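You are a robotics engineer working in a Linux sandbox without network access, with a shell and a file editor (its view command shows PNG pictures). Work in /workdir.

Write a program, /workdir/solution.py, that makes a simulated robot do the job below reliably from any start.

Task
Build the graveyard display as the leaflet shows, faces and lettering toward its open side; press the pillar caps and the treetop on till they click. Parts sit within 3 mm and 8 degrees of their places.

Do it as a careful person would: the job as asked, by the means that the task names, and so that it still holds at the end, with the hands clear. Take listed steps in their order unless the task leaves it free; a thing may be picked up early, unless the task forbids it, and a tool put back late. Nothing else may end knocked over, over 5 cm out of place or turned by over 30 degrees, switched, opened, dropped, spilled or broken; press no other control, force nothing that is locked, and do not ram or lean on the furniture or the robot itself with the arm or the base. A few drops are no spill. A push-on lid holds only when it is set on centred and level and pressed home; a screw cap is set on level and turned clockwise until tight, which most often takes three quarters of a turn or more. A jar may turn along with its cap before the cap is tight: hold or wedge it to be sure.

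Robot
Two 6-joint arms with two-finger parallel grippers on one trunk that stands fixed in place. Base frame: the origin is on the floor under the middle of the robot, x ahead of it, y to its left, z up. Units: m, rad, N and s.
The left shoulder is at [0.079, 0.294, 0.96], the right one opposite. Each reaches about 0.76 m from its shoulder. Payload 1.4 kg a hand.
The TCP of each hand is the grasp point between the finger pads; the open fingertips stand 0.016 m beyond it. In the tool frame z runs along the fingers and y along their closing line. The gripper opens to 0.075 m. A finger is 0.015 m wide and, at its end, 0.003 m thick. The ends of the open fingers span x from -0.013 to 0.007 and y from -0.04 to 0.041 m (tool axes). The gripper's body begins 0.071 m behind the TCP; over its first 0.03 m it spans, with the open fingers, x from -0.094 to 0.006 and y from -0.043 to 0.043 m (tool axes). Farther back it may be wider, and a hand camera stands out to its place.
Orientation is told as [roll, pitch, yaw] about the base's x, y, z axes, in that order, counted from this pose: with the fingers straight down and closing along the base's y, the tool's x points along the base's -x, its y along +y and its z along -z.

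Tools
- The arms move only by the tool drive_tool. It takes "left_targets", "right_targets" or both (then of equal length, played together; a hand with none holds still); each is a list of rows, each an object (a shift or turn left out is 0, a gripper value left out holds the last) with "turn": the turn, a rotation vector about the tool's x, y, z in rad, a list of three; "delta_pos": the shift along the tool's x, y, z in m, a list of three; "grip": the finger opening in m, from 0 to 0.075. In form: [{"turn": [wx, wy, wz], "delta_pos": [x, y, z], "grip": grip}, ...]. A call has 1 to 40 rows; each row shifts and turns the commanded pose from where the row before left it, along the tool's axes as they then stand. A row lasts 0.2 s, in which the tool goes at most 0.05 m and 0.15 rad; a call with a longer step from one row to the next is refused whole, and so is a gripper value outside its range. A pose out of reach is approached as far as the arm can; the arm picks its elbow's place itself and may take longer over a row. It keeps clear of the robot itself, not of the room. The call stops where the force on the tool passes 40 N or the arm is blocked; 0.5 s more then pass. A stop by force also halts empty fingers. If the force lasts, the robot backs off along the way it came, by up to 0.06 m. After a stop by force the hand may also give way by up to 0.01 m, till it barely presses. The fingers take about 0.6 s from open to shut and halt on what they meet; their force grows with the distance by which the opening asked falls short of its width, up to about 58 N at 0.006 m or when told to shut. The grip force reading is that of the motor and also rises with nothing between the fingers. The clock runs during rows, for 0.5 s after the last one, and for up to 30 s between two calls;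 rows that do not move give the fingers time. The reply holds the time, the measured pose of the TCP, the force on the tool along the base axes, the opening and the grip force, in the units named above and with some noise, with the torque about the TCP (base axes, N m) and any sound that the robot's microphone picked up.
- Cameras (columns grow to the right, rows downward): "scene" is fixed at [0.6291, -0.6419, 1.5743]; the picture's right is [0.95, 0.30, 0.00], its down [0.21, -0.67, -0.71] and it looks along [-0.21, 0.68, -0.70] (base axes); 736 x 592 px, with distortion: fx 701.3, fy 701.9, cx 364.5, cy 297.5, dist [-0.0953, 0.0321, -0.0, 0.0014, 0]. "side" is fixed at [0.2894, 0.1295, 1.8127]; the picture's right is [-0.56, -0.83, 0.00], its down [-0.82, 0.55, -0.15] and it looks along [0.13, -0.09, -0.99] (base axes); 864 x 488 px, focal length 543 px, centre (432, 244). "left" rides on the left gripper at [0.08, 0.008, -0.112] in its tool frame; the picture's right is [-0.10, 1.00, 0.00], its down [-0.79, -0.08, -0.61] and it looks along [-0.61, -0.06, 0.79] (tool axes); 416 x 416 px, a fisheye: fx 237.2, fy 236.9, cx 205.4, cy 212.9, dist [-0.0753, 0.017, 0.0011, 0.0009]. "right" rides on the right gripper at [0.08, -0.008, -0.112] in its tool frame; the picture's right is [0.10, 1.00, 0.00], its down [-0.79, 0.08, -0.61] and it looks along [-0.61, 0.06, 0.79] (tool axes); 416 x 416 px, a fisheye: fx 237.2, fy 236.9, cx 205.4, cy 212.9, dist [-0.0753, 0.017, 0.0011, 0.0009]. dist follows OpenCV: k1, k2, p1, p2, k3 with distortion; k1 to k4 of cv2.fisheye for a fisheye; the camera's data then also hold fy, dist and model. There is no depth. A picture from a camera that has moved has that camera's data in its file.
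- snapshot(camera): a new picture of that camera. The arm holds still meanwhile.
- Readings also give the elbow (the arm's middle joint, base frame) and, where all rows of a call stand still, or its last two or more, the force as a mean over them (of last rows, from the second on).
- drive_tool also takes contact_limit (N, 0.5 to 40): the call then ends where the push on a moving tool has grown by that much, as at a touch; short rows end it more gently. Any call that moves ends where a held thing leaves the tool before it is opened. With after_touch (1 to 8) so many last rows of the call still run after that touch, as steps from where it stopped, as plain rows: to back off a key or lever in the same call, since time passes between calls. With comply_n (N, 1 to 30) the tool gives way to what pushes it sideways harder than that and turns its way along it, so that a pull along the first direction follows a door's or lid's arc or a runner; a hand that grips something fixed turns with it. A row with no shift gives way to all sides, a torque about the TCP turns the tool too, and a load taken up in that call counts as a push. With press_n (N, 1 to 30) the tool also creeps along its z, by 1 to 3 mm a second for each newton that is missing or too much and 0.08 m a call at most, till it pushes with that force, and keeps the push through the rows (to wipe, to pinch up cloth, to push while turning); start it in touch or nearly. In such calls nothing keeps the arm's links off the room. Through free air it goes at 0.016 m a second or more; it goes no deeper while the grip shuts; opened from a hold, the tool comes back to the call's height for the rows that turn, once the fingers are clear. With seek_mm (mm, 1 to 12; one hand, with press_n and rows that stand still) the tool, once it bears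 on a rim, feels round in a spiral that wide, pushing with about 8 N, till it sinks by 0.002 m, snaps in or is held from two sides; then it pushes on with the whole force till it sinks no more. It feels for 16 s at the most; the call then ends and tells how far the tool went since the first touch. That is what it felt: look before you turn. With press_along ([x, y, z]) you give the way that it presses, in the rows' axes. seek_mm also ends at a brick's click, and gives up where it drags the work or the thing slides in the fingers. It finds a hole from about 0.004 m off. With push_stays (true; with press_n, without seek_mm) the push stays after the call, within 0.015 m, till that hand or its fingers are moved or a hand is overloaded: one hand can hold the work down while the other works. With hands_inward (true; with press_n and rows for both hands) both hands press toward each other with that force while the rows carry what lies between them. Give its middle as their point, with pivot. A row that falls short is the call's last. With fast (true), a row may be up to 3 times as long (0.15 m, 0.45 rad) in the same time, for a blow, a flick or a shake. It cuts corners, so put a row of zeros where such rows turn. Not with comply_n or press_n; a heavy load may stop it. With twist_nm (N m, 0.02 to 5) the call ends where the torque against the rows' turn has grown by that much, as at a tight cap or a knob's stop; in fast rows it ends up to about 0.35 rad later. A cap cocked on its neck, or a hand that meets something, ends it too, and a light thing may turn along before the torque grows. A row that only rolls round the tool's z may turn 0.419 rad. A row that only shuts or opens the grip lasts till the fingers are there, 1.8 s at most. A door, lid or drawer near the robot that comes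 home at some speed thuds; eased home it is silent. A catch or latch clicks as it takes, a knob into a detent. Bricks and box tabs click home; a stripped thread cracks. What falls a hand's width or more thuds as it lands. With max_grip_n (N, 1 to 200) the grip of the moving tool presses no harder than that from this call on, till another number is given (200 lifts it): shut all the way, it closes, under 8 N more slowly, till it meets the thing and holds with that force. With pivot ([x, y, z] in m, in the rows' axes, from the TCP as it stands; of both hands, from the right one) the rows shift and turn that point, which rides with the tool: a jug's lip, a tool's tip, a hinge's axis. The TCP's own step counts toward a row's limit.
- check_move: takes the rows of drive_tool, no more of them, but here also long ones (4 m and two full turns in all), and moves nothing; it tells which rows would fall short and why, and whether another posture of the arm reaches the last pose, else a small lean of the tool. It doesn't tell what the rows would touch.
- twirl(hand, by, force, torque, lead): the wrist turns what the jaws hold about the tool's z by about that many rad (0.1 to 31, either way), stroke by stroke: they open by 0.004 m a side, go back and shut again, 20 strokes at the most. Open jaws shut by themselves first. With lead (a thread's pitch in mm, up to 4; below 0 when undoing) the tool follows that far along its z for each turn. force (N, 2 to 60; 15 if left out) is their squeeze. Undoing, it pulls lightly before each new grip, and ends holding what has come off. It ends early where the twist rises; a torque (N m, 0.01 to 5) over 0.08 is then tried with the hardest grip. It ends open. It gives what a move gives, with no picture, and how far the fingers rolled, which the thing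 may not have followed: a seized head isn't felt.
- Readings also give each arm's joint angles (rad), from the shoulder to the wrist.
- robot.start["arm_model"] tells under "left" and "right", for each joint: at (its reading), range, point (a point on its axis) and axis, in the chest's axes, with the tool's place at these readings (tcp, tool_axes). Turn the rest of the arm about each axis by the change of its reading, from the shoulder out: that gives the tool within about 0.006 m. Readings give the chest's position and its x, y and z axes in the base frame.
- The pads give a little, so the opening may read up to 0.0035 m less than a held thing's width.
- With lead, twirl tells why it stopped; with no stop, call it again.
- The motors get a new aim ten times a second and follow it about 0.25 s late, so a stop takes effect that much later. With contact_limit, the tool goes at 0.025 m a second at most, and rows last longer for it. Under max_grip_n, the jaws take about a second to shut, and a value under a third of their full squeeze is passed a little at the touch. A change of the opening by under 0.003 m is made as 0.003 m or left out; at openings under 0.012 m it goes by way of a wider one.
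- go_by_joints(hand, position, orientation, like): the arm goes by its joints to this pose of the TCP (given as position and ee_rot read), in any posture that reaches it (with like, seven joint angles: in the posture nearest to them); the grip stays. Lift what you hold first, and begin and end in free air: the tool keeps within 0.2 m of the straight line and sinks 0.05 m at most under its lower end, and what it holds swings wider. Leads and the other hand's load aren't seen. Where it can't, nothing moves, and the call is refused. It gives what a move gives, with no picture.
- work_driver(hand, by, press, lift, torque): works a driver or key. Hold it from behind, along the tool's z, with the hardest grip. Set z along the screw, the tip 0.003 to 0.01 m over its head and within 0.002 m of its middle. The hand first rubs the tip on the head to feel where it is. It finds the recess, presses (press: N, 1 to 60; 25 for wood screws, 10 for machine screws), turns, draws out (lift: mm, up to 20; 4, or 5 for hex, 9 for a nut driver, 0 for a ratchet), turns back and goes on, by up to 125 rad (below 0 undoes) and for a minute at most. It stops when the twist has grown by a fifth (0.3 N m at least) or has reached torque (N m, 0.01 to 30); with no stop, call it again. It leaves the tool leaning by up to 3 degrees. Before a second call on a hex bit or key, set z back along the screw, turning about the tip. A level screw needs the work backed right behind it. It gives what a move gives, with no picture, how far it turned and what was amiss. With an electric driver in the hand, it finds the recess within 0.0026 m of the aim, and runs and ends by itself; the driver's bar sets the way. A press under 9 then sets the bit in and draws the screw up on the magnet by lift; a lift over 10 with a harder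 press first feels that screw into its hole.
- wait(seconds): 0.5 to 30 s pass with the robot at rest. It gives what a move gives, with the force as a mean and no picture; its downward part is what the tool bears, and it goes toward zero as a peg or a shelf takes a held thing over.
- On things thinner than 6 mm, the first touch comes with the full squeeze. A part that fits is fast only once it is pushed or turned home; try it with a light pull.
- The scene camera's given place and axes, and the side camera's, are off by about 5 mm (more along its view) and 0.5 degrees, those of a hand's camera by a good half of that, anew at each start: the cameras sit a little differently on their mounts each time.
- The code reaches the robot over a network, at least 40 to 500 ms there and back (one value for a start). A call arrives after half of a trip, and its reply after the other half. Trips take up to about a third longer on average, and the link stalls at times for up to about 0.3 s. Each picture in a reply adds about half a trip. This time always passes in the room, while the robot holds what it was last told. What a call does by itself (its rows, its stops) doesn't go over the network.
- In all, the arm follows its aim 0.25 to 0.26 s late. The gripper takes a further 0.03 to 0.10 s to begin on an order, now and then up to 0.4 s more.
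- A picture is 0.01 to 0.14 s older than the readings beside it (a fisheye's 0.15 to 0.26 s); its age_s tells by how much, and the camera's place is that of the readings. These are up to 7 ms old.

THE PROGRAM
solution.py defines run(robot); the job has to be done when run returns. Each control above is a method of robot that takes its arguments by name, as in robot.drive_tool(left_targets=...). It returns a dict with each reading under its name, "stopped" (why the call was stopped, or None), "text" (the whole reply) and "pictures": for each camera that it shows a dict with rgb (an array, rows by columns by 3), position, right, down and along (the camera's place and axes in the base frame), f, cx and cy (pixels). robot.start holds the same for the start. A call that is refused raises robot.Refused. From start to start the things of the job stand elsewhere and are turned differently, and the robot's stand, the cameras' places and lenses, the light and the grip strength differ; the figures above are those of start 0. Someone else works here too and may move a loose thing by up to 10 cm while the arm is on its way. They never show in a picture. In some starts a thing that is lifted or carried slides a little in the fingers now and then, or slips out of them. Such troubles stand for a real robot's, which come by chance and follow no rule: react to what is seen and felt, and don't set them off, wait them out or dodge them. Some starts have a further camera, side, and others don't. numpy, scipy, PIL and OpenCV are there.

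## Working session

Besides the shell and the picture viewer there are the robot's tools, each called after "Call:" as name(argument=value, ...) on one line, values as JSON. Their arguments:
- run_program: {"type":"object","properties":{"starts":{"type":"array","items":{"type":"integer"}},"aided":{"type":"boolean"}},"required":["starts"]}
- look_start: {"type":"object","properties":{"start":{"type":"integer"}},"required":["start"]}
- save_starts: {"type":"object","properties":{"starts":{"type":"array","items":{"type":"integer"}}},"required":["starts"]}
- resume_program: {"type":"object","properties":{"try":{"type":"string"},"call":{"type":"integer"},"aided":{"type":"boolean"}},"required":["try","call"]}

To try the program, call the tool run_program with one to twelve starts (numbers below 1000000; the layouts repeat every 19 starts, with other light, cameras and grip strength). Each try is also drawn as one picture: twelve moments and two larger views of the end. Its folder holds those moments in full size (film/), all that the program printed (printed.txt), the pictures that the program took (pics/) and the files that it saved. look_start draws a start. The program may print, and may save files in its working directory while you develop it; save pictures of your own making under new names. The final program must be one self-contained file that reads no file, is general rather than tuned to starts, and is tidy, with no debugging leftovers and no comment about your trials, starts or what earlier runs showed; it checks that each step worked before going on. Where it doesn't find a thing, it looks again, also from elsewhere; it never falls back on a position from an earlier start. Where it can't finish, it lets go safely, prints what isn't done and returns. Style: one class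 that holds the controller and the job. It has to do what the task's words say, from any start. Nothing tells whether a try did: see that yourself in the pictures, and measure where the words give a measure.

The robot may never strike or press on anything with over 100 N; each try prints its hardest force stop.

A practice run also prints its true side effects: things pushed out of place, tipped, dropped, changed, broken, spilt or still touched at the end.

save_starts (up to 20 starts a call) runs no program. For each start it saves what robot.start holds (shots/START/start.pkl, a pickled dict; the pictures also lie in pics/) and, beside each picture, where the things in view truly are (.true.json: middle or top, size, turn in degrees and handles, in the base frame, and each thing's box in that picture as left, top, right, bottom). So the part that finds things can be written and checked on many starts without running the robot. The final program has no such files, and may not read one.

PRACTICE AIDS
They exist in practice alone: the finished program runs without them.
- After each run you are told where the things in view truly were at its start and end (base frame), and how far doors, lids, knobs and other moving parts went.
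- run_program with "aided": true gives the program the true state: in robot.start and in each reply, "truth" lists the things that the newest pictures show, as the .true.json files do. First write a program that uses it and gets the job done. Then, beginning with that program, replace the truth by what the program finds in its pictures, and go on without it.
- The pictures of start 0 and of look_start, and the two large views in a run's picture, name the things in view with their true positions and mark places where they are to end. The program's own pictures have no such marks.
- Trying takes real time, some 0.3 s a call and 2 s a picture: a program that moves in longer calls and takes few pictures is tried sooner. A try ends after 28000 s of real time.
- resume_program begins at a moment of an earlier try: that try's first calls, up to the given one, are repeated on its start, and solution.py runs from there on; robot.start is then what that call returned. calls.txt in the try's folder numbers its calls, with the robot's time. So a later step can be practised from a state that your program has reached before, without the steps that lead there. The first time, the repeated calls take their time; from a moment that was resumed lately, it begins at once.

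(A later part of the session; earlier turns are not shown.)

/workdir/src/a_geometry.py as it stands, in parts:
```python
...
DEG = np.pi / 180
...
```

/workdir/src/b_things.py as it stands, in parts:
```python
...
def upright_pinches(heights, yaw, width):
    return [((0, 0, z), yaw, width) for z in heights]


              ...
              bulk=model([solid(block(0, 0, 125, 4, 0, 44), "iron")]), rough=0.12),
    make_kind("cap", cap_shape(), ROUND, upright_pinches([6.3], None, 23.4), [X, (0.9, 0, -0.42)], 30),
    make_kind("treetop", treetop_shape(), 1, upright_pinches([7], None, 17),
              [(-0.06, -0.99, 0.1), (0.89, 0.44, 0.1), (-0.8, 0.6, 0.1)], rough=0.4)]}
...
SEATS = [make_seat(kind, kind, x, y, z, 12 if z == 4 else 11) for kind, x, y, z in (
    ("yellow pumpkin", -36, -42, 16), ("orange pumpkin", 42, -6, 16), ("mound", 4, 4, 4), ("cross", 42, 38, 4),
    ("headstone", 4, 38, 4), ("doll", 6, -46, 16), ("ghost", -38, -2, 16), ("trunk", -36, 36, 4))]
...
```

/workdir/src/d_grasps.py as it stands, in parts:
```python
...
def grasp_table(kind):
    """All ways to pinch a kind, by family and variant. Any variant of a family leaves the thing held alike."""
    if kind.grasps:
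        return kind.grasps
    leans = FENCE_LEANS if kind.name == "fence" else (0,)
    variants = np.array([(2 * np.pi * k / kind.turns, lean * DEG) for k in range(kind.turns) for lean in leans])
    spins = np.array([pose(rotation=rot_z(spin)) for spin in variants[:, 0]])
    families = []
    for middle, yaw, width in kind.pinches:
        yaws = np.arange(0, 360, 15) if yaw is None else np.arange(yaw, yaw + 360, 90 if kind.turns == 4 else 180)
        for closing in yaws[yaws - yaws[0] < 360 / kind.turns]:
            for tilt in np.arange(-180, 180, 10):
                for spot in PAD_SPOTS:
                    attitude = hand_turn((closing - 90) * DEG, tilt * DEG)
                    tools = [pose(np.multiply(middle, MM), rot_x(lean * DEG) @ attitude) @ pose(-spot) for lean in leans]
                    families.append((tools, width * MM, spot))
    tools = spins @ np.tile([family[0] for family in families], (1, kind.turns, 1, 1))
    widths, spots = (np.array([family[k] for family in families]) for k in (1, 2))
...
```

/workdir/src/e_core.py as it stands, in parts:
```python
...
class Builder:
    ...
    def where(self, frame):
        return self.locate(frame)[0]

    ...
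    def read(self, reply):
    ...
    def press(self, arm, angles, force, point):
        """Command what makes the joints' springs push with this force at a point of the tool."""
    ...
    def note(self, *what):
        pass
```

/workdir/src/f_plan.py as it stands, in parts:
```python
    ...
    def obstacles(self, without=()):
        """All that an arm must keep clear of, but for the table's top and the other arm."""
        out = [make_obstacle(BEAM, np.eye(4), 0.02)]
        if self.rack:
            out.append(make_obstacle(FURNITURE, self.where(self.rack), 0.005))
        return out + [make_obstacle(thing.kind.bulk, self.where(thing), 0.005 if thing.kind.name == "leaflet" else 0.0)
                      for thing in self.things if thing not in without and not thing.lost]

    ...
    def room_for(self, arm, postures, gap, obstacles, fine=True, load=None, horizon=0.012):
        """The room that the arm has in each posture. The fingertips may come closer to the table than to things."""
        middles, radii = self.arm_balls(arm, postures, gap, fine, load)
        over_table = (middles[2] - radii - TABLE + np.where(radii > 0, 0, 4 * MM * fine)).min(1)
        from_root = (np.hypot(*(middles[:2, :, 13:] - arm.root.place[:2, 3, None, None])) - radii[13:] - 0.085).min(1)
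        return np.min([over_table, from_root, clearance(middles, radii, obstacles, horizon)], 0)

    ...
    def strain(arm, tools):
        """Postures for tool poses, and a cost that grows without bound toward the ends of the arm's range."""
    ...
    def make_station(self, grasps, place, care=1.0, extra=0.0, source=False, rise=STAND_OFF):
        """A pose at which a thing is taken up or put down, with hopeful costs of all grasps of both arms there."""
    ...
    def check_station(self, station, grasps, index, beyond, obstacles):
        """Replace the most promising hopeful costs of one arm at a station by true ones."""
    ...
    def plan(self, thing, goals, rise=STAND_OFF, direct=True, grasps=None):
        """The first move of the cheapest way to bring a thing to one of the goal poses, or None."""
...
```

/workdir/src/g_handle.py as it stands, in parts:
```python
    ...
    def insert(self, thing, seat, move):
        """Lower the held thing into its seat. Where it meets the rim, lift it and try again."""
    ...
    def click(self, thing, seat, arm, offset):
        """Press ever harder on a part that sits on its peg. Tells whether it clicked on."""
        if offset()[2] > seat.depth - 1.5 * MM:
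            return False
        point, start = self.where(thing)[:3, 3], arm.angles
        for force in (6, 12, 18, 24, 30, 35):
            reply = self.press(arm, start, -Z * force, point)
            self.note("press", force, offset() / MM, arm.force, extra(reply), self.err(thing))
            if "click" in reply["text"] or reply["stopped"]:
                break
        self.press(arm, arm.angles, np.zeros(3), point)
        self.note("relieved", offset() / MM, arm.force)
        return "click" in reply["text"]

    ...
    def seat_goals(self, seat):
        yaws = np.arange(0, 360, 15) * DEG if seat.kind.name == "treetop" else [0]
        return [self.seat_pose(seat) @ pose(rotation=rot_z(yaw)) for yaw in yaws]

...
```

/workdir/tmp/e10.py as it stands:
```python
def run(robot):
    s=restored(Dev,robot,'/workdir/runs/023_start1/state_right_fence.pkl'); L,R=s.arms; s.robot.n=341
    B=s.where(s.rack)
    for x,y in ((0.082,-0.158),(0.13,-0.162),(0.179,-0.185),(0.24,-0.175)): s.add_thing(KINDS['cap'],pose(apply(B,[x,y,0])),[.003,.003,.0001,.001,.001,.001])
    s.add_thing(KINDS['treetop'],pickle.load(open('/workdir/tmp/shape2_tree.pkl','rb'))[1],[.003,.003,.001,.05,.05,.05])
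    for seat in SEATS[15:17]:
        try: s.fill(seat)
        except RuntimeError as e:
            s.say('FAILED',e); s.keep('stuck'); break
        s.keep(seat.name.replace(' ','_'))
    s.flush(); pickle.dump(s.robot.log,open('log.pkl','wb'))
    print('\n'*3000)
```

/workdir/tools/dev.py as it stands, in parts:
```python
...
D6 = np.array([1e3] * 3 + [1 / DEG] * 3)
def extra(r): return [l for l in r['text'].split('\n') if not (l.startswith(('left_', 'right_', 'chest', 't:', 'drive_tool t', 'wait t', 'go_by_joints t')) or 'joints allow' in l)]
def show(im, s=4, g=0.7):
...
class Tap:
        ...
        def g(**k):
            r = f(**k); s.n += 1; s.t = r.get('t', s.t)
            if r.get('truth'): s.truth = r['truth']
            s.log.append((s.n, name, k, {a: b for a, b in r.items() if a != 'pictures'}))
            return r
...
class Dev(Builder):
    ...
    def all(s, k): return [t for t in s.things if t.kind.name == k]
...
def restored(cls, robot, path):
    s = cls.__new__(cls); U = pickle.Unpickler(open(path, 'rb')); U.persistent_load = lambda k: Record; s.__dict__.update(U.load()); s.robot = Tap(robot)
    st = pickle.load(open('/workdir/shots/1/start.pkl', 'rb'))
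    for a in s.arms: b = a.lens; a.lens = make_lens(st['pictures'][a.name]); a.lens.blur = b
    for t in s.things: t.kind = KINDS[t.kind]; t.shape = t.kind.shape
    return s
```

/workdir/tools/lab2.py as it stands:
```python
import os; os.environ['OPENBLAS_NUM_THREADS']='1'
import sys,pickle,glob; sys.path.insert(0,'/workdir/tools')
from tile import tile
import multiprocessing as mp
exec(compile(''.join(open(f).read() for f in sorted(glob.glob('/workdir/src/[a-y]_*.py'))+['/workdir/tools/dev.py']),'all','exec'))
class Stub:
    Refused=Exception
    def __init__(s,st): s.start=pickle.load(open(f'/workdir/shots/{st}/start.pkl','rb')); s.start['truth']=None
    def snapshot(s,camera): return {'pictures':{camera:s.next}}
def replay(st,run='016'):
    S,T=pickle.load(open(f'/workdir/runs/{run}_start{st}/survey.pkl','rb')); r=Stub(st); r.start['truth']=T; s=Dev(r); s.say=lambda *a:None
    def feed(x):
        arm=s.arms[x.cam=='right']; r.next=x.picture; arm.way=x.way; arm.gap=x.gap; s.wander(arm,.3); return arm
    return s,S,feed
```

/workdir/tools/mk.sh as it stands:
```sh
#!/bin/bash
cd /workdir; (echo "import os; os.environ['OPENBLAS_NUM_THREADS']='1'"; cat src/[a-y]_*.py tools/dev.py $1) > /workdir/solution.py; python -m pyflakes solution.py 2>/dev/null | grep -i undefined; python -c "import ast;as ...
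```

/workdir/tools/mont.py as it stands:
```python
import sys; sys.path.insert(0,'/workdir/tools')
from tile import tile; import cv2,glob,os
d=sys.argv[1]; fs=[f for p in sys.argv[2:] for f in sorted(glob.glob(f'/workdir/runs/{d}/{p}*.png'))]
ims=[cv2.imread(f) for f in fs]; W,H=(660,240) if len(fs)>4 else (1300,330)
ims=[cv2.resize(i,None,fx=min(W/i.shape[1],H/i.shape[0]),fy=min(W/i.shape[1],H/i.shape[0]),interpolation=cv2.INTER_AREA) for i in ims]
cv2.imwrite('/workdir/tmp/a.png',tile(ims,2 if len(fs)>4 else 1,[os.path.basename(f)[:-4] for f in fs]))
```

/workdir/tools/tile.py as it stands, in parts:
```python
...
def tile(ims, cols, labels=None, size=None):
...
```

```bash
cd /workdir; grep -v '^$' runs/024_start1/printed.txt | cut -c1-220
```

```text
341 PLAN t0 cpu1 back left cap [0.31 0.03] left cost 2.0 final True tilts 10 10 w23 z6 lean False
343   cap q0.04 s1.1 err 
345   landed [-2.17  1.75  0.36  0.32  0.12 -0.17] [-0.6 -0.5  4.3]
347   landed [-0.24  1.48  0.44  0.3   0.03  0.14] [-0.4 -1.3  5. ]
348   grip 21.6 of 23.4, 54.6 N
350   cap q0.09 s1.4 err  [-3.27 -0.   16.86]
353   hover [-1.44 -0.13  8.17] aside [0. 0.] F 0.19
354   plinth q0.22 s1.7 err 
354   pillar q0.12 s1.4 err [ 1.1 -0.7  0.2]
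354   cap q0.15 s1.2 err  [-3.91 -0.15 16.38]
356   hover [1.47 0.04 0.57] aside [0. 0.] F 0.0
357   try [ 2.17 -0.5  -4.89] aside [0. 0.] F 0.1 err 
358   press 6 [0.   0.08 0.14] [-0.76  0.53  5.43] [] 
359   press 12 [-0.87  0.68 -0.94] [ 1.57 -0.77 11.89] [] 
360   press 18 [-2.55  0.7  -3.  ] [ 0.19  0.22 17.26] ['heard: snap'] 
361   press 24 [-4.92  1.66 -5.44] [ 0.3  -0.06 23.1 ] [] 
362   press 30 [ -7.06   3.28 -10.97] [ 0.15  0.08 26.62] [] 
363   press 35 [ 0.18  2.64 -1.43] [ 1.3 -1.1  2.7] ['stops so far: 1', 'stopped in row 4 (left hand): the arm was blocked; the commanded pose is now the measured one'] 
364   relieved [ 0.3   2.45 -1.21] [ 0.01 -0.47  2.71]
365   ! None ['stops so far: 1']
366   ! None ['stops so far: 1']
367   ! None ['stops so far: 1']
367   hover [-0.36  1.22 -7.11] aside [0. 0.] F -0.3
368   ! None ['stops so far: 1']
368   try [ 0.03  1.88 -7.61] aside [0. 0.] F 2.09 err 
369   press 6 [-1.21  0.47 -1.26] [ 0.66 -0.12  9.37] ['stops so far: 1'] 
370   press 12 [-2.13  1.18 -2.29] [ 1.83 -0.63 15.26] ['stops so far: 1'] 
371   press 18 [-4.38  1.73 -4.13] [ 1.15 -0.85 20.13] ['stops so far: 1'] 
372   press 24 [-6.75  1.34 -5.97] [-0.24 -0.17 25.11] ['stops so far: 1'] 
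373   press 30 [-0.61  1.22 -1.35] [ 0.92 -0.66 29.87] ['stops so far: 2', 'stopped in row 5 (left hand): the arm was blocked; the commanded pose is now the measured one'] 
374   relieved [-0.61  1.22 -1.35] [ 0.48 -0.34  2.58]
375   ! None ['stops so far: 2']
376   ! None ['stops so far: 2']
377   ! None ['stops so far: 2']
377   hover [-0.81  1.61 -7.28] aside [0. 0.] F 0.1
378   ! None ['stops so far: 2']
378   try [-0.63  1.87 -7.92] aside [0. 0.] F 2.29 err 
379   press 6 [-1.61  1.49 -1.51] [-0.07 -0.07  7.01] ['stops so far: 2'] 
380   press 12 [-3.4   1.45 -3.18] [ 0.54 -0.4  13.71] ['stops so far: 2'] 
381   press 18 [-5.94  1.58 -5.22] [ 1.4  -0.14 20.43] ['stops so far: 2'] 
382   press 24 [-7.2   1.89 -6.54] [-0.16  0.06 24.92] ['stops so far: 2'] 
383   press 30 [-0.59  2.06 -1.36] [ 0.87 -0.89 29.53] ['stops so far: 3', 'stopped in row 5 (left hand): the arm was blocked; the commanded pose is now the measured one'] 
384   relieved [-0.59  2.06 -1.36] [ 0.11 -0.24  1.9 ]
385   ! None ['stops so far: 3']
386   ! None ['stops so far: 3']
387   ! None ['stops so far: 3']
387   hover [-0.58  1.53 -7.49] aside [ 0.   -0.25] F -0.2
388   ! None ['stops so far: 3']
389   ! None ['stops so far: 3']
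390   ! None ['stops so far: 3']
390   hover [-0.41  1.51 -7.58] aside [0. 0.] F 0.8
391   ! None ['stops so far: 3']
391   try [-0.32  1.87 -7.99] aside [0. 0.] F 2.01 err 
392   press 6 [-1.44  0.59 -1.26] [ 1.46 -0.52  7.96] ['stops so far: 3'] 
393   press 12 [-2.8   0.49 -2.57] [ 0.05 -0.29 14.28] ['stops so far: 3'] 
394   press 18 [-4.55  2.04 -4.39] [ 0.9  -0.43 20.15] ['stops so far: 3'] 
395   press 24 [-5.95  3.5  -6.03] [ 0.61  0.34 25.99] ['stops so far: 3'] 
396   press 30 [ 0.92  4.69 -1.31] [ 0.9   0.41 30.48] ['stops so far: 4', 'stopped in row 5 (left hand): the arm was blocked; the commanded pose is now the measured one'] 
397   relieved [ 0.92  4.69 -1.31] [ 0.22 -0.33  2.2 ]
398   ! None ['stops so far: 4']
399   ! None ['stops so far: 4']
400   ! None ['stops so far: 4']
400   hover [ 0.23  2.65 -7.46] aside [ 0.   -0.25] F -0.5
401   ! None ['stops so far: 4']
402   ! None ['stops so far: 4']
403   ! None ['stops so far: 4']
403   hover [ 0.35  2.15 -7.51] aside [ 0.   -0.25] F -0.2
404   ! None ['stops so far: 4']
405   ! None ['stops so far: 4']
406   ! None ['stops so far: 4']
406   hover [-0.87  0.52 -7.28] aside [ 0.   -0.25] F 0.4
407   ! None ['stops so far: 4']
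407   try [-0.42  0.91 -7.88] aside [ 0.   -0.25] F 2.29 err 
408   press 6 [-2.09  0.14 -1.6 ] [0.22 0.07 9.35] ['stops so far: 4'] 
409   press 12 [-3.18  0.19 -2.48] [ 1.04 -0.77 14.27] ['stops so far: 4'] 
410   press 18 [-4.75  0.1  -3.5 ] [-0.93  1.19 19.04] ['stops so far: 4'] 
411   press 24 [-7.5   1.   -5.98] [ 1.16 -0.18 25.6 ] ['stops so far: 4'] 
412   press 30 [-1.05  1.85 -1.17] [ 1.19  0.07 31.78] ['stops so far: 5', 'stopped in row 5 (left hand): the arm was blocked; the commanded pose is now the measured one'] 
413   relieved [-1.05  1.85 -1.17] [ 0.14 -0.41  2.41]
414   ! None ['stops so far: 5']
415   ! None ['stops so far: 5']
416   ! None ['stops so far: 5']
416   hover [ 0.03  1.92 -3.32] aside [ 0.   -0.25] F -0.05
417   plinth q0.22 s3.0 err 
417   pillar q0.17 s1.6 err [ 0.7 -0.4 -4.8]
417   cap q0.15 s1.5 err  [-3.9  -0.14 16.28]
418   ! None ['stops so far: 5']
419   ! None ['stops so far: 5']
420   ! None ['stops so far: 5']
420   hover [-1.    0.6  -6.55] aside [ 0.   -0.25] F -0.5
421   ! None ['stops so far: 5']
421   try [-1.22  0.29 -7.69] aside [ 0.   -0.25] F 1.98 err 
422   press 6 [-1.57  0.84 -1.29] [1.72 0.01 8.35] ['stops so far: 5'] 
423   press 12 [-3.01  1.07 -2.81] [ 1.34 -0.31 14.31] ['stops so far: 5'] 
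424   press 18 [-5.26  2.13 -5.1 ] [ 1.37 -0.78 19.94] ['stops so far: 5'] 
425   press 24 [-7.11  1.92 -6.39] [ 0.32  0.5  24.77] ['stops so far: 5'] 
426   press 30 [ 0.19  2.51 -1.18] [-0.82  1.3  28.75] ['stops so far: 6', 'stopped in row 5 (left hand): the arm was blocked; the commanded pose is now the measured one'] 
427   relieved [ 0.35  2.66 -1.06] [ 0.57 -0.3   2.05]
428   ! None ['stops so far: 6']
429   ! None ['stops so far: 6']
430   ! None ['stops so far: 6']
430   hover [-1.32 -0.58 -7.1 ] aside [ 0.25 -0.25] F -0.5
431   ! None ['stops so far: 6']
431   try [-0.53 -0.07 -6.95] aside [ 0.25 -0.25] F -0.23 err 
432   press 6 [-2.82 -1.28 -1.81] [ 2.28 -1.05  8.62] ['stops so far: 6'] 
433   press 12 [-3.75 -0.94 -2.43] [-0.29  0.41 13.99] ['stops so far: 6'] 
434   press 18 [-5.18 -0.71 -3.36] [-0.26  0.27 18.92] ['stops so far: 6'] 
435   press 24 [-8.29 -0.77 -5.74] [-0.58  0.41 25.25] ['stops so far: 6'] 
436   press 30 [-1.87 -0.06 -0.92] [ 2.11 -0.77 30.37] ['stops so far: 7', 'stopped in row 5 (left hand): the arm was blocked (hand on something outside); the commanded pose is now the measured one'] 
437   relieved [-1.87 -0.06 -0.92] [ 0.78 -0.5   2.27]
438   ! None ['stops so far: 7']
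439   ! None ['stops so far: 7']
440   ! None ['stops so far: 7']
440   hover [-1.53 -0.03 -7.22] aside [ 0.25 -0.25] F -0.5
441   ! None ['stops so far: 7']
441   try [-0.99  0.58 -7.74] aside [ 0.25 -0.25] F 2.63 err 
442   press 6 [-1.84  0.85 -1.21] [ 1.89 -0.46  9.35] ['stops so far: 7'] 
443   press 12 [-2.88  1.98 -2.14] [ 0.   -0.2  15.03] ['stops so far: 7'] 
444   press 18 [-3.95  2.1  -3.24] [ 0.09  0.21 21.33] ['stops so far: 7'] 
445   press 24 [-6.56  2.38 -5.88] [-0.51  1.51 24.85] ['stops so far: 7'] 
446   press 30 [ 0.27  4.59 -1.02] [-0.18 -0.13 30.15] ['stops so far: 8', 'stopped in row 5 (left hand): the arm was blocked (hand on something outside); the commanded pose is now the measured one'] 
447   relieved [ 0.27  4.59 -1.02] [ 0.69 -0.37  2.03]
448   ! None ['stops so far: 8']
449   ! None ['stops so far: 8']
450   ! None ['stops so far: 8']
450   hover [-0.71  0.81 -6.46] aside [ 0.5  -0.25] F 1.1
451   ! None ['stops so far: 8']
451   try [-0.56  0.53 -7.77] aside [ 0.5  -0.25] F 2.36 err 
452   press 6 [-1.64  1.46 -1.24] [ 0.3  -0.07  9.28] ['stops so far: 8'] 
453   press 12 [-2.84  1.2  -2.43] [ 1.6   0.09 15.46] ['stops so far: 8'] 
454   press 18 [-3.88  1.48 -3.06] [ 0.33  0.72 20.21] ['stops so far: 8'] 
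455   press 24 [-6.2   2.68 -5.63] [ 0.64 -0.03 26.15] ['stops so far: 8'] 
456   press 30 [ 0.03  4.11 -0.91] [ 0.43 -0.18 28.13] ['stops so far: 9', 'stopped in row 5 (left hand): the arm was blocked (hand on something outside); the commanded pose is now the measured one'] 
457   relieved [ 0.3   4.13 -0.85] [ 0.61 -0.37  2.  ]
458   ! None ['stops so far: 9']
459   ! None ['stops so far: 9']
460   ! None ['stops so far: 9']
460   hover [ 0.27  2.09 -6.91] aside [ 0.5  -0.25] F 0.4
461   ! None ['stops so far: 9']
462   ! None ['stops so far: 9']
463   ! None ['stops so far: 9']
463   hover [-1.46 -0.49 -7.15] aside [ 0.5  -0.25] F 0.4
464   ! None ['stops so far: 9']
465   ! None ['stops so far: 9']
466   ! None ['stops so far: 9']
466   hover [-1.36 -0.84 -7.19] aside [ 0.5  -0.25] F 0.3
467   ! None ['stops so far: 9']
468   ! None ['stops so far: 9']
469   ! None ['stops so far: 9']
469   hover [-1.54 -1.04 -7.09] aside [ 0.5  -0.25] F 1.2
470   ! None ['stops so far: 9']
470 FAILED the back left cap does not go in
470 kept stuck
```

```bash
cd /workdir
python - <<'E'
p='src/g_handle.py'; t=open(p).read()
t=t.replace('''for force in (6, 12, 18, 24, 30, 35):''','''for force in (6, 11, 16, 21, 26, 32):''')
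t=t.replace('''            if "click" in reply["text"] or reply["stopped"]:''','''            clicked = "snap" in reply["text"] or "click" in reply["text"]
            if clicked or reply["stopped"]:''').replace('''return "click" in reply["text"]''','return clicked')
open(p,'w').write(t)
p='src/b_things.py'; t=open(p).read()
t=t.replace("upright_pinches([6.3], None, 23.4)","upright_pinches([7], None, 23.4)")
open(p,'w').write(t)
p='tools/dev.py'; t=open(p).read()
t=t.replace("'go_by_joints t'))","'go_by_joints t', 'stops so far'))")
open(p,'w').write(t)
E
sed -i 's/for seat in SEATS\[15:17\]:/for seat in SEATS[15:]+SEATS[-1:]*3:\n        if seat.name in s.seated: continue/' tmp/e10.py; tools/mk.sh tmp/e10.py
```

```text
(no output)
```

Call:
resume_program(try="023_start1", call=341, aided=true)

```text
start 1: the program ran to its end; ended at 735 s after 29 calls; force stops 0; side effects: none; picture: runs/025_start1/film.png
truly, at the start (base frame, m): display plinth middle [0.456, 0.021, 0.753], turned -91.0 degrees; stone pillar middle [0.563, 0.245, 0.772], turned 86.0 degrees; stone pillar middle [0.279, 0.262, 0.772], turned -115.0 degrees; stone pillar middle [0.284, 0.193, 0.772], turned 37.0 degrees; stone pillar middle [0.339, 0.22, 0.772], turned 169.0 degrees; fence panel middle [0.535, 0.205, 0.766], turned -90.0 degrees; fence panel middle [0.497, 0.205, 0.766], turned -90.0 degrees; fence panel middle [0.459, 0.205, 0.766], turned -90.0 degrees; headstone middle [0.567, -0.131, 0.767], turned 146.0 degrees; stone cross middle [0.5, -0.191, 0.773], turned -90.0 degrees; tree trunk middle [0.5, -0.245, 0.78], turned -90.0 degrees; moss mound middle [0.275, -0.075, 0.753], turned -167.0 degrees; orange model pumpkin middle [0.354, -0.195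, 0.755], turned -104.0 degrees; yellow model pumpkin middle [0.636, -0.271, 0.752], turned 127.0 degrees; model ghost middle [0.391, -0.1, 0.76], turned 51.0 degrees; tiny doll middle [0.3, -0.212, 0.762], turned 9.0 degrees
truly, at the end (base frame, m): display plinth middle [0.455, 0.021, 0.753], turned -91.0 degrees; stone pillar middle [0.385, -0.046, 0.776], turned -1.0 degrees; stone pillar middle [0.524, 0.088, 0.776], turned -91.0 degrees; stone pillar middle [0.521, -0.048, 0.776], turned -91.0 degrees; stone pillar middle [0.388, 0.09, 0.776], turned 179.0 degrees; fence panel middle [0.453, -0.047, 0.778], turned -1.0 degrees; fence panel middle [0.457, 0.09, 0.778], turned -1.0 degrees; fence panel middle [0.523, 0.02, 0.778], turned -91.0 degrees; headstone middle [0.493, 0.016, 0.771], turned -91.0 degrees; stone cross middle [0.492, -0.022, 0.773], turned -91.0 degrees; tree trunk middle [0.492, 0.057, 0.779], turned -46.0 degrees; moss mound middle [0.458, 0.017, 0.757], turned 89.0 degrees; orange model pumpkin middle [0.448, -0.019, 0.771], turned -59.0 degrees; yellow model pumpkin middle [0.636, -0.271, 0.752], turned 127.0 degrees; model ghost middle [0.454, 0.058, 0.776], turned -91.0 degrees; tiny doll middle [0.405, 0.016, 0.778], turned -91.0 degrees
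```

```bash
cd /workdir; grep -v '^$' runs/025_start1/printed.txt | cut -c1-150 | head -120
```

```text
341 PLAN t0 cpu1 back left cap [0.31 0.03] left cost 1.8 final True tilts 10 10 w23 z7 lean False
343   cap q0.04 s1.1 err 
345   landed [-1.27  1.   -0.2   0.51 -0.14 -0.05] [ 0.1 -2.2  3.1]
346   grip 21.6 of 23.4, 53.7 N
348   cap q0.09 s0.6 err  [-3.61 -0.   16.7 ]
351   hover [-0.4  -0.21  7.67] aside [0. 0.] F 0.05
352   plinth q0.20 s2.0 err 
352   pillar q0.13 s1.2 err [ 1.1 -0.7  0.2]
352   cap q0.13 s1.3 err  [-3.38 -0.1  16.6 ]
354   hover [ 0.05 -0.86  0.75] aside [0. 0.] F -0.5
355   try [-0.19 -0.96 -5.99] aside [0. 0.] F 1.6 err 
356   press 6 [-1.   -0.89  0.42] [-0.67  0.9   4.68] [] 
357   press 11 [-2.06 -1.1  -0.67] [-1.28  0.66 10.24] [] 
358   press 16 [-2.94 -0.4  -2.55] [ 0.38 -0.41 16.37] ['heard: snap'] 
359   relieved [-0.77 -0.2  -0.34] [ 1.58 -1.    2.18]
362   plinth q0.17 s1.5 err 
362   cap q0.05 s1.3 err 
362   PLACED back left cap [ 0.12  0.26 -0.03 -0.82  0.24 -0.01]
362 kept back_left_cap
362 PLAN t711 cpu3 back right cap [ 0.32 -0.04] right cost 1.9 final True tilts 20 20 w23 z7 lean False
365   cap q0.05 s0.3 err 
367   landed [ 0.58  0.05  1.   -0.05  0.11  0.06] [-1.2 -2.1  1.6]
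368   grip 0.0 of 23.4, 39.8 N
370 FAILED the fingers did not get the cap
370 kept stuck
```

```bash
cd /workdir; python - <<'E'
import pickle,cv2,numpy as np,sys
sys.path.insert(0,'tools'); from tile import tile
ims=[cv2.imread('runs/025_start1/365_cap.png'),cv2.imread('runs/025_start1/343_cap.png')]
import glob
for f in sorted(glob.glob('runs/025_start1/pics/*right*.png'))[-1:]+sorted(glob.glob('runs/025_start1/pics/*left*.png'))[-4:-3]:
    print(f); ims.append(cv2.resize(cv2.imread(f)[::-1,::-1],None,fx=1.5,fy=1.5))
cv2.imwrite('tmp/a.png',tile(ims,2))
E
ls runs/025_start1/pics | tail; cat tools/tile.py
```

```text
runs/025_start1/pics/417_right.png
runs/025_start1/pics/394_left.png
394_left.json
394_left.png
399_left.json
399_left.png
403_left.json
403_left.png
414_left.json
414_left.png
417_right.json
417_right.png
import cv2, numpy as np, sys
def tile(ims, cols, labels=None, size=None):
    if size: ims=[cv2.resize(i,size,interpolation=cv2.INTER_AREA if i.shape[1]>size[0] else cv2.INTER_CUBIC) for i in ims]
    h=max(i.shape[0] for i in ims); w=max(i.shape[1] for i in ims)
    rows=(len(ims)+cols-1)//cols
    out=np.zeros((rows*h,cols*w,3),np.uint8)
    for k,i in enumerate(ims):
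        r,c=divmod(k,cols)
        if i.ndim==2: i=cv2.cvtColor(i,cv2.COLOR_GRAY2BGR)
        out[r*h:r*h+i.shape[0],c*w:c*w+i.shape[1]]=i
        if labels: cv2.putText(out,str(labels[k]),(c*w+4,r*h+16),cv2.FONT_HERSHEY_SIMPLEX,0.55,(0,255,255),2)
    return out
if __name__=='__main__':
    out=sys.argv[1]; cols=int(sys.argv[2]); s=float(sys.argv[3])
    ims=[cv2.imread(f) for f in sys.argv[4:]]
    ims=[cv2.resize(i,None,fx=s,fy=s,interpolation=cv2.INTER_AREA if s<1 else cv2.INTER_CUBIC) for i in ims]
    cv2.imwrite(out,tile(ims,cols,[f.split('/')[-1][:-4] if 'shots' not in f else f.split('/')[1] for f in sys.argv[4:]]))
```

View /workdir/tmp/a.png

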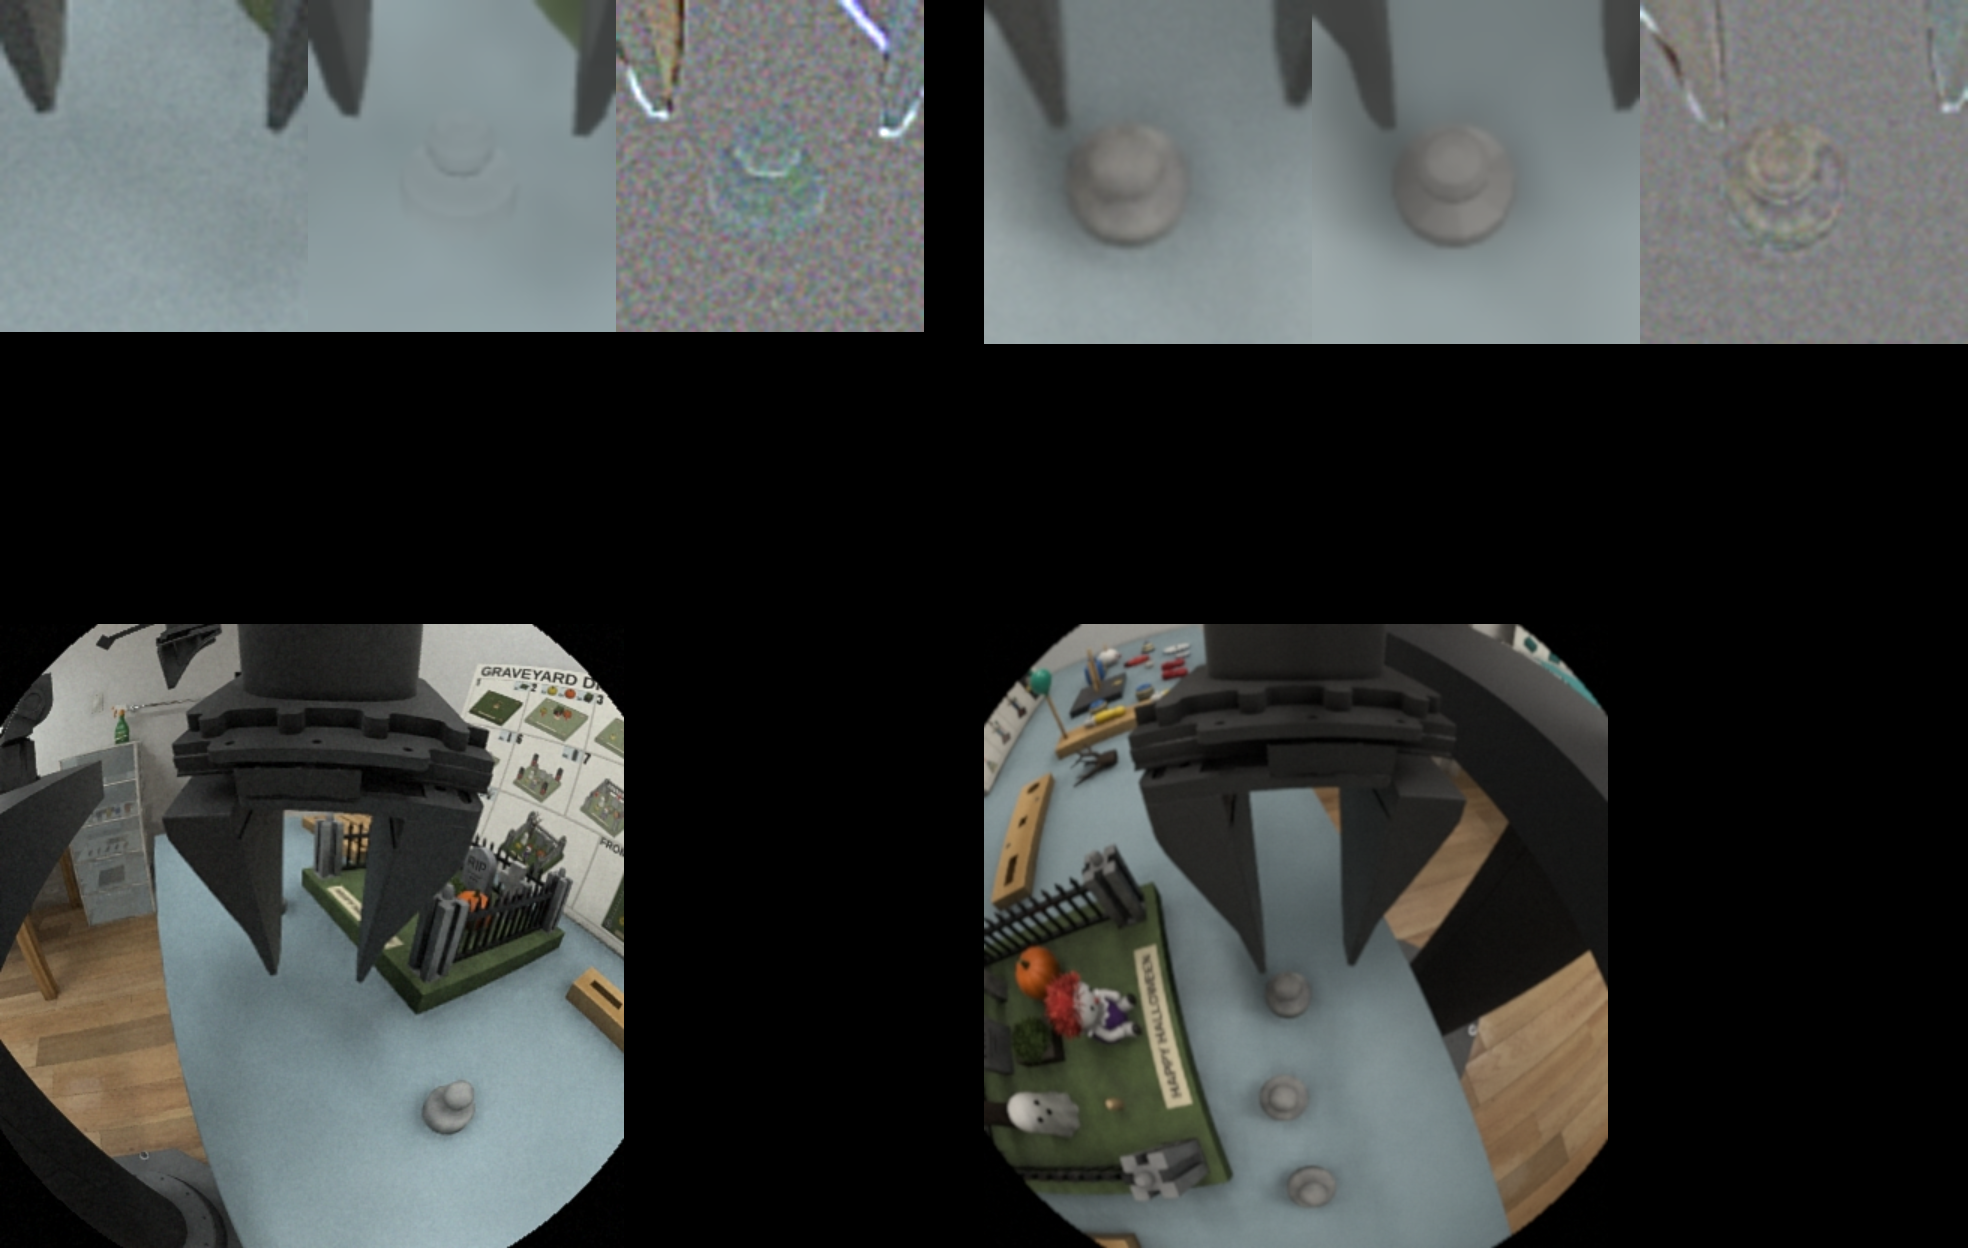

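```bash
cd /workdir; sed -i 's/for seat in SEATS\[15:\]+SEATS\[-1:\]\*3:/for seat in SEATS[-1:]*4:/' tmp/e10.py; tools/mk.sh tmp/e10.py
```

```text
(no output)
```

Call:
resume_program(try="023_start1", call=341, aided=true)

```text
start 1: the program ran to its end; ended at 674 s after 0 calls; force stops 0; side effects: none; picture: runs/026_start1/film.png
truly, at the start (base frame, m): display plinth middle [0.456, 0.021, 0.753], turned -91.0 degrees; stone pillar middle [0.563, 0.245, 0.772], turned 86.0 degrees; stone pillar middle [0.279, 0.262, 0.772], turned -115.0 degrees; stone pillar middle [0.284, 0.193, 0.772], turned 37.0 degrees; stone pillar middle [0.339, 0.22, 0.772], turned 169.0 degrees; fence panel middle [0.535, 0.205, 0.766], turned -90.0 degrees; fence panel middle [0.497, 0.205, 0.766], turned -90.0 degrees; fence panel middle [0.459, 0.205, 0.766], turned -90.0 degrees; headstone middle [0.567, -0.131, 0.767], turned 146.0 degrees; stone cross middle [0.5, -0.191, 0.773], turned -90.0 degrees; tree trunk middle [0.5, -0.245, 0.78], turned -90.0 degrees; moss mound middle [0.275, -0.075, 0.753], turned -167.0 degrees; orange model pumpkin middle [0.354, -0.195, 0.755], turned -104.0 degrees; yellow model pumpkin middle [0.636, -0.271, 0.752], turned 127.0 degrees; model ghost middle [0.391, -0.1, 0.76], turned 51.0 degrees; tiny doll middle [0.3, -0.212, 0.762], turned 9.0 degrees
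truly, at the end (base frame, m): display plinth middle [0.455, 0.021, 0.753], turned -91.0 degrees; stone pillar middle [0.385, -0.046, 0.776], turned -1.0 degrees; stone pillar middle [0.524, 0.088, 0.776], turned -91.0 degrees; stone pillar middle [0.521, -0.048, 0.776], turned -91.0 degrees; stone pillar middle [0.388, 0.09, 0.776], turned 179.0 degrees; fence panel middle [0.453, -0.047, 0.778], turned -1.0 degrees; fence panel middle [0.457, 0.09, 0.778], turned -1.0 degrees; fence panel middle [0.523, 0.021, 0.778], turned -91.0 degrees; headstone middle [0.493, 0.016, 0.771], turned -91.0 degrees; stone cross middle [0.492, -0.022, 0.773], turned -91.0 degrees; tree trunk middle [0.492, 0.057, 0.779], turned -46.0 degrees; moss mound middle [0.458, 0.017, 0.757], turned 89.0 degrees; orange model pumpkin middle [0.448, -0.019, 0.771], turned -59.0 degrees; yellow model pumpkin middle [0.636, -0.271, 0.752], turned 127.0 degrees; model ghost middle [0.454, 0.058, 0.776], turned -91.0 degrees; tiny doll middle [0.405, 0.016, 0.778], turned -91.0 degrees
```

```bash
cd /workdir; grep -v '^$' runs/026_start1/printed.txt | cut -c1-150 | head -70; python tools/mont.py 026_start1 '*treetop'
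```

```text
341 PLAN t0 cpu2 treetop [ 0.4  -0.25] NONE
341 FAILED no way to bring the treetop to its place
341 kept stuckTraceback (most recent call last):
  File "/workdir/tools/mont.py", line 6, in <module>
    cv2.imwrite('/workdir/tmp/a.png',tile(ims,2 if len(fs)>4 else 1,[os.path.basename(f)[:-4] for f in fs]))
                                     ~~~~^^^^^^^^^^^^^^^^^^^^^^^^^^^^^^^^^^^^^^^^^^^^^^^^^^^^^^^^^^^^^^^^^^
  File "/workdir/tools/tile.py", line 4, in tile
    h=max(i.shape[0] for i in ims); w=max(i.shape[1] for i in ims)
ValueError: max() iterable argument is empty
```

```bash
cd /workdir; cat > tmp/t42.py <<'E'
exec(open('/workdir/tools/lab2.py').read())
s=restored(Dev,Stub(1),'runs/026_start1/state_stuck.pkl')
t=s.all('treetop')[0]; g=grasp_table(t.kind); print(g.tools.shape)
T=g.tools[:,0]; yaw=(np.arctan2(T[:,1,1],T[:,0,1])/DEG).round()%360; th=np.arctan2(T[:,2,0],-T[:,2,2])/DEG
for y in np.unique(yaw): print(y,[int(round(a)) for a in th[(yaw==y)&(g.spots[:,2]>.008)]])
print(s.where(t))
ob=s.obstacles([t]); src=s.make_station(g,s.where(t),.5,source=True)
for i in (0,1):
    for _ in range(20): s.check_station(src,g,i,np.zeros(len(T)),ob)
    print('src',i,[(int(yaw[k]),int(round(th[k])),round(float(src.best[i,k]),1)) for k in np.flatnonzero(np.isfinite(src.best[i]))])
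best=np.full((2,len(T)),np.inf)
for goal in s.seat_goals(SEATS[-1]):
    e=s.make_station(g,goal,rise=.035)
    for i in (0,1):
        for _ in range(20): s.check_station(e,g,i,np.zeros(len(T)),ob)
    best=np.minimum(best,e.best)
for i in (0,1): print('end',i,[(int(yaw[k]),int(round(th[k])),round(float(best[i,k]),1)) for k in np.flatnonzero(np.isfinite(best[i])&(g.spots[:,2]>.008))])
E
python tmp/t42.py
```

```text
(1015, 1, 4, 4)
0.0 [180, 170, 160, 150, 140, 130, 120, 110, 100, 90, 80, 70, 60, -90, -100, -110, -120, -130, -140, -150, -160, -170]
15.0 [180, 170, 160, 150, 140, 130, 120, 110, 100, 90, 80, 70, 60, 50, 40, -90, -100, -110, -120, -130, -140, -150, -160, -170]
30.0 [180, 170, 160, 150, 140, 130, 120, 110, 100, 90, 80, 70, 60, 50, -90, -100, -110, -120, -130, -140, -150, -160, -170]
45.0 [180, 170, 160, 150, 140, 130, 120, 110, 100, 90, 80, 70, 60, -100, -110, -120, -130, -140, -150, -160, -170]
60.0 [180, 170, 160, 150, 140, 130, 120, 110, 100, 90, 80, 70, 60, -60, -70, -80, -90, -100, -110, -120, -130, -140, -150, -160, -170]
75.0 [180, 170, 160, 150, 140, 130, 120, 110, 100, 90, 80, 70, 60, -60, -70, -80, -90, -100, -110, -120, -130, -140, -150, -160, -170]
90.0 [180, 170, 160, 150, 140, 130, 120, 110, 100, 90, 80, 70, 60, 50, -90, -100, -110, -120, -130, -140, -150, -160, -170]
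105.0 [180, 170, 160, 150, 140, 130, 120, 110, 100, 90, 80, 70, 60, 50, -90, -100, -110, -120, -130, -140, -150, -160, -170]
120.0 [180, 170, 160, 150, 140, 130, 120, 110, 100, 90, 80, 70, 60, 50, 40, 30, -100, -110, -120, -130, -140, -150, -160, -170]
135.0 [180, 170, 160, 150, 140, 130, 120, 110, 100, 90, 80, 70, 60, 50, 40, -90, -100, -110, -120, -130, -140, -150, -160, -170]
150.0 [180, 170, 160, 150, 140, 130, 120, 110, 100, 90, 80, 70, 60, 50, -90, -100, -110, -120, -130, -140, -150, -160, -170]
165.0 [180, 170, 160, 150, 140, 130, 120, 110, 100, 90, 80, 70, 60, -100, -110, -120, -130, -140, -150, -160, -170]
180.0 [180, 170, 160, 150, 140, 130, 120, 110, 100, 90, 80, 70, 60, -80, -100, -110, -120, -130, -140, -150, -160, -170]
195.0 [180, 170, 160, 150, 140, 130, 120, 110, 100, 90, 80, 70, 60, -70, -80, -90, -100, -110, -120, -130, -140, -150, -160, -170]
210.0 [180, 170, 160, 150, 140, 130, 120, 110, 100, 90, 80, 70, 60, -90, -100, -110, -120, -130, -140, -150, -160, -170]
225.0 [180, 170, 160, 150, 140, 130, 120, 110, 100, 90, 80, 70, 60, -90, -100, -110, -120, -130, -140, -150, -160, -170]
240.0 [180, 170, 160, 150, 140, 130, 120, 110, 100, 90, 80, 70, 60, 50, 40, 30, -100, -110, -120, -130, -140, -150, -160, -170]
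255.0 [180, 170, 160, 150, 140, 130, 120, 110, 100, 90, 80, 70, 60, 50, 40, 30, -100, -110, -120, -130, -140, -150, -160, -170]
270.0 [180, 170, 160, 150, 140, 130, 120, 110, 100, 90, 80, 70, 60, 50, -90, -100, -110, -120, -130, -140, -150, -160, -170]
285.0 [180, 170, 160, 150, 140, 130, 120, 110, 100, 90, 80, 70, 60, -80, -90, -100, -110, -120, -130, -140, -150, -160, -170]
300.0 [180, 170, 160, 150, 140, 130, 120, 110, 100, 90, 80, 70, 60, -70, -80, -90, -100, -110, -120, -130, -140, -150, -160, -170]
315.0 [180, 170, 160, 150, 140, 130, 120, 110, 100, 90, 80, 70, 60, -70, -80, -90, -100, -110, -120, -130, -140, -150, -160, -170]
330.0 [180, 170, 160, 150, 140, 130, 120, 110, 100, 90, 80, 70, 60, -90, -100, -110, -120, -130, -140, -150, -160, -170]
345.0 [180, 170, 160, 150, 140, 130, 120, 110, 100, 90, 80, 70, 60, -90, -100, -110, -120, -130, -140, -150, -160, -170]
[[-0.08  0.1   0.99  0.4 ]
 [-0.99  0.05 -0.09 -0.25]
 [-0.06 -0.99  0.1   0.75]
 [ 0.    0.    0.    1.  ]]
src 0 []
src 1 [(165, -100, 4.7), (165, -110, 8.2), (180, -80, 10.2), (180, -100, 2.7), (180, -110, 1.8), (180, -120, 3.5)]
end 0 [(15, 50, 2.2), (15, 40, 1.3), (30, 50, 2.2), (60, -60, 1.7), (60, -70, 2.1), (75, -60, 1.7), (75, -70, 2.1), (90, 50, 2.2), (105, 50, 2.2), (120, 50, 2.2), (120, 40, 1.3), (120, 30, 1.0), (135, 50, 2.2), (135, 40, 1.3), (150, 50, 2.2), (195, -70, 2.1), (240, 50, 2.2), (240, 40, 1.3), (240, 30, 1.0), (255, 50, 2.2), (255, 40, 1.3), (255, 30, 1.0), (270, 50, 2.2), (300, -70, 2.1), (315, -70, 2.1)]
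end 1 [(15, 40, 1.8), (60, -60, 1.7), (60, -70, 2.1), (75, -60, 1.7), (75, -70, 2.1), (120, 40, 1.8), (120, 30, 1.5), (135, 40, 1.8), (195, -70, 2.1), (240, 40, 1.8), (240, 30, 1.5), (255, 40, 1.8), (255, 30, 1.5), (300, -70, 2.1), (315, -70, 2.1)]
```

```bash
cd /workdir; sed -i 's/make_kind("treetop", treetop_shape(), 1, upright_pinches(\[7\], None, 17)/make_kind("treetop", treetop_shape(), 1, upright_pinches([2, 7], None, 17)/' src/b_things.py
cat > tmp/t42.py <<'E'
exec(open('/workdir/tools/lab2.py').read())
s=restored(Dev,Stub(1),'runs/026_start1/state_stuck.pkl')
t=s.all('treetop')[0]; g=grasp_table(t.kind); print(g.tools.shape)
T=g.tools[:,0]; yaw=(np.arctan2(T[:,1,1],T[:,0,1])/DEG).round()%360; th=np.arctan2(T[:,2,0],-T[:,2,2])/DEG; z=(T[:,:3,3]+(T[:,:3,:3]@g.spots[...,None])[...,0])[:,2]*1e3
for y in (345,0,15,165,180,195): print(y,[int(round(a)) for a in th[(yaw==y)&(g.spots[:,2]>.008)&(z<3)&(abs(th)<100)]])
ob=s.obstacles([t]); src=s.make_station(g,s.where(t),.5,source=True)
for i in (0,1):
    for _ in range(20): s.check_station(src,g,i,np.zeros(len(T)),ob)
    print('src',i,[(int(yaw[k]),int(round(th[k])),round(z[k]),round(float(src.best[i,k]),1)) for k in np.flatnonzero(np.isfinite(src.best[i]))])
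m=s.plan(t,s.seat_goals(SEATS[-1]),.035); s.note('plan',t,SEATS[-1],m)
R=s.arms[1]
for k in np.flatnonzero((yaw==180)&(th<-55)&(th>-95)&(g.spots[:,2]>.008)):
    tool=s.where(t)@T[k]; q,c=s.strain(R,tool[None]); print(th[k],z[k],c,[ (round(float(s.room_for(R,q,.026,[o])[0]*1e3),1)) for o in ob[:2]],q)
E
python tmp/t42.py
```

```text
(2171, 1, 4, 4)
345 [90, 80, 70, 60, 50, -90]
0 [90, 80, 70, 60, 50, -80, -90]
15 [90, 80, 70, 60, 50, 40, 30, -90]
165 [90, 80, 70, 60, 50, -90]
180 [90, 80, 70, 60, 50, -90]
195 [90, 80, 70, 60, 50, -70, -80, -90]
src 0 []
src 1 [(165, -90, 2, 4.0), (165, -100, 2, 6.1), (165, -110, 2, 155.0), (180, -90, 2, 3.5), (180, -100, 2, 1.6), (180, -110, 2, 2.1), (165, -100, 7, 4.7), (165, -110, 7, 8.2), (180, -80, 7, 10.2), (180, -100, 7, 2.7), (180, -110, 7, 1.8), (180, -120, 7, 3.5)]
0 PLAN t0 cpu4 treetop [ 0.4  -0.25] NONE
-90.0 2.0 [0.24] [4.6, 1.7] [[0.11 0.66 1.91 0.48 1.53 0.2 ]]
-80.0 7.0 [0.3] [5.5, 2.2] [[0.09 0.81 1.64 0.76 1.5  0.17]]
```

```bash
cd /workdir; sed -i 's/upright_pinches(\[2, 7\], None, 17)/upright_pinches([6], None, 17)/' src/b_things.py; sed -i 's/yaws = np.arange(0, 360, 15) if yaw is None/yaws = np.arange(12, 372, 15) if yaw is None/' src/d_grasps.py
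cat > tmp/t42.py <<'E'
exec(open('/workdir/tools/lab2.py').read())
s=restored(Dev,Stub(1),'runs/026_start1/state_stuck.pkl')
t=s.all('treetop')[0]; g=grasp_table(t.kind); print(g.tools.shape)
T=g.tools[:,0]; yaw=(np.arctan2(T[:,1,1],T[:,0,1])/DEG).round()%360; th=np.arctan2(T[:,2,0],-T[:,2,2])/DEG; z=(T[:,:3,3]+(T[:,:3,:3]@g.spots[...,None])[...,0])[:,2]*1e3
for y in (342,357,12,162,177,192): print(y,[int(round(a)) for a in th[(yaw==y)&(g.spots[:,2]>.008)&(abs(th)<100)]])
ob=s.obstacles([t]); src=s.make_station(g,s.where(t),.5,source=True)
for i in (0,1):
    for _ in range(20): s.check_station(src,g,i,np.zeros(len(T)),ob)
    print('src',i,[(int(yaw[k]),int(round(th[k])),round(z[k]),round(float(src.best[i,k]),1)) for k in np.flatnonzero(np.isfinite(src.best[i]))])
for k in range(4):
    m=s.plan(t,s.seat_goals(SEATS[-1]),.035); s.note('plan',t,SEATS[-1],m)
    if not m: break
    H=m.held; print(np.arctan2(H[1,1],H[0,1])/DEG%360,np.arctan2(H[2,0],-H[2,2])/DEG,m.goal[:3,2:].T)
    if m.final: break
    t.place=m.goal
E
python tmp/t42.py
```

```text
(1053, 1, 4, 4)
342 [90, 80, 70, 60, -90]
357 [90, 80, 70, 60, 30, -90]
12 [90, 80, 70, 60, 50, 40, -90]
162 [90, 80, 70, 60]
177 [90, 80, 70, 60, -90]
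192 [90, 80, 70, 60, -70, -80, -90]
src 0 []
src 1 [(162, -100, 6, 9.3), (177, -90, 6, 0.5), (177, -100, 6, 0.7), (177, -110, 6, 0.9), (177, -120, 6, 5.4)]
0 PLAN t0 cpu3 treetop [ 0.4  -0.25] right cost 9.4 final False tilts 6 6 w17 z6 lean False
177.0 -90.0 [[ 0.83 -0.55  0.1 ]
 [ 0.36 -0.12  0.75]]
0 PLAN t0 cpu3 treetop [ 0.36 -0.12] right cost 6.4 final True tilts 21 70 w17 z6 lean False
192.0 -70.0 [[0.   0.   1.  ]
 [0.49 0.06 0.81]]
```

```bash
cd /workdir
tools/mk.sh tmp/e10.py; tail -12 tmp/e10.py
```

```text
    s=restored(Dev,robot,'/workdir/runs/023_start1/state_right_fence.pkl'); L,R=s.arms; s.robot.n=341
    B=s.where(s.rack)
    for x,y in ((0.082,-0.158),(0.13,-0.162),(0.179,-0.185),(0.24,-0.175)): s.add_thing(KINDS['cap'],pose(apply(B,[x,y,0])),[.003,.003,.0001,.001,.001,.001])
    s.add_thing(KINDS['treetop'],pickle.load(open('/workdir/tmp/shape2_tree.pkl','rb'))[1],[.003,.003,.001,.05,.05,.05])
    for seat in SEATS[-1:]*4:
        if seat.name in s.seated: continue
        try: s.fill(seat)
        except RuntimeError as e:
            s.say('FAILED',e); s.keep('stuck'); break
        s.keep(seat.name.replace(' ','_'))
    s.flush(); pickle.dump(s.robot.log,open('log.pkl','wb'))
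    print('\n'*3000)
```

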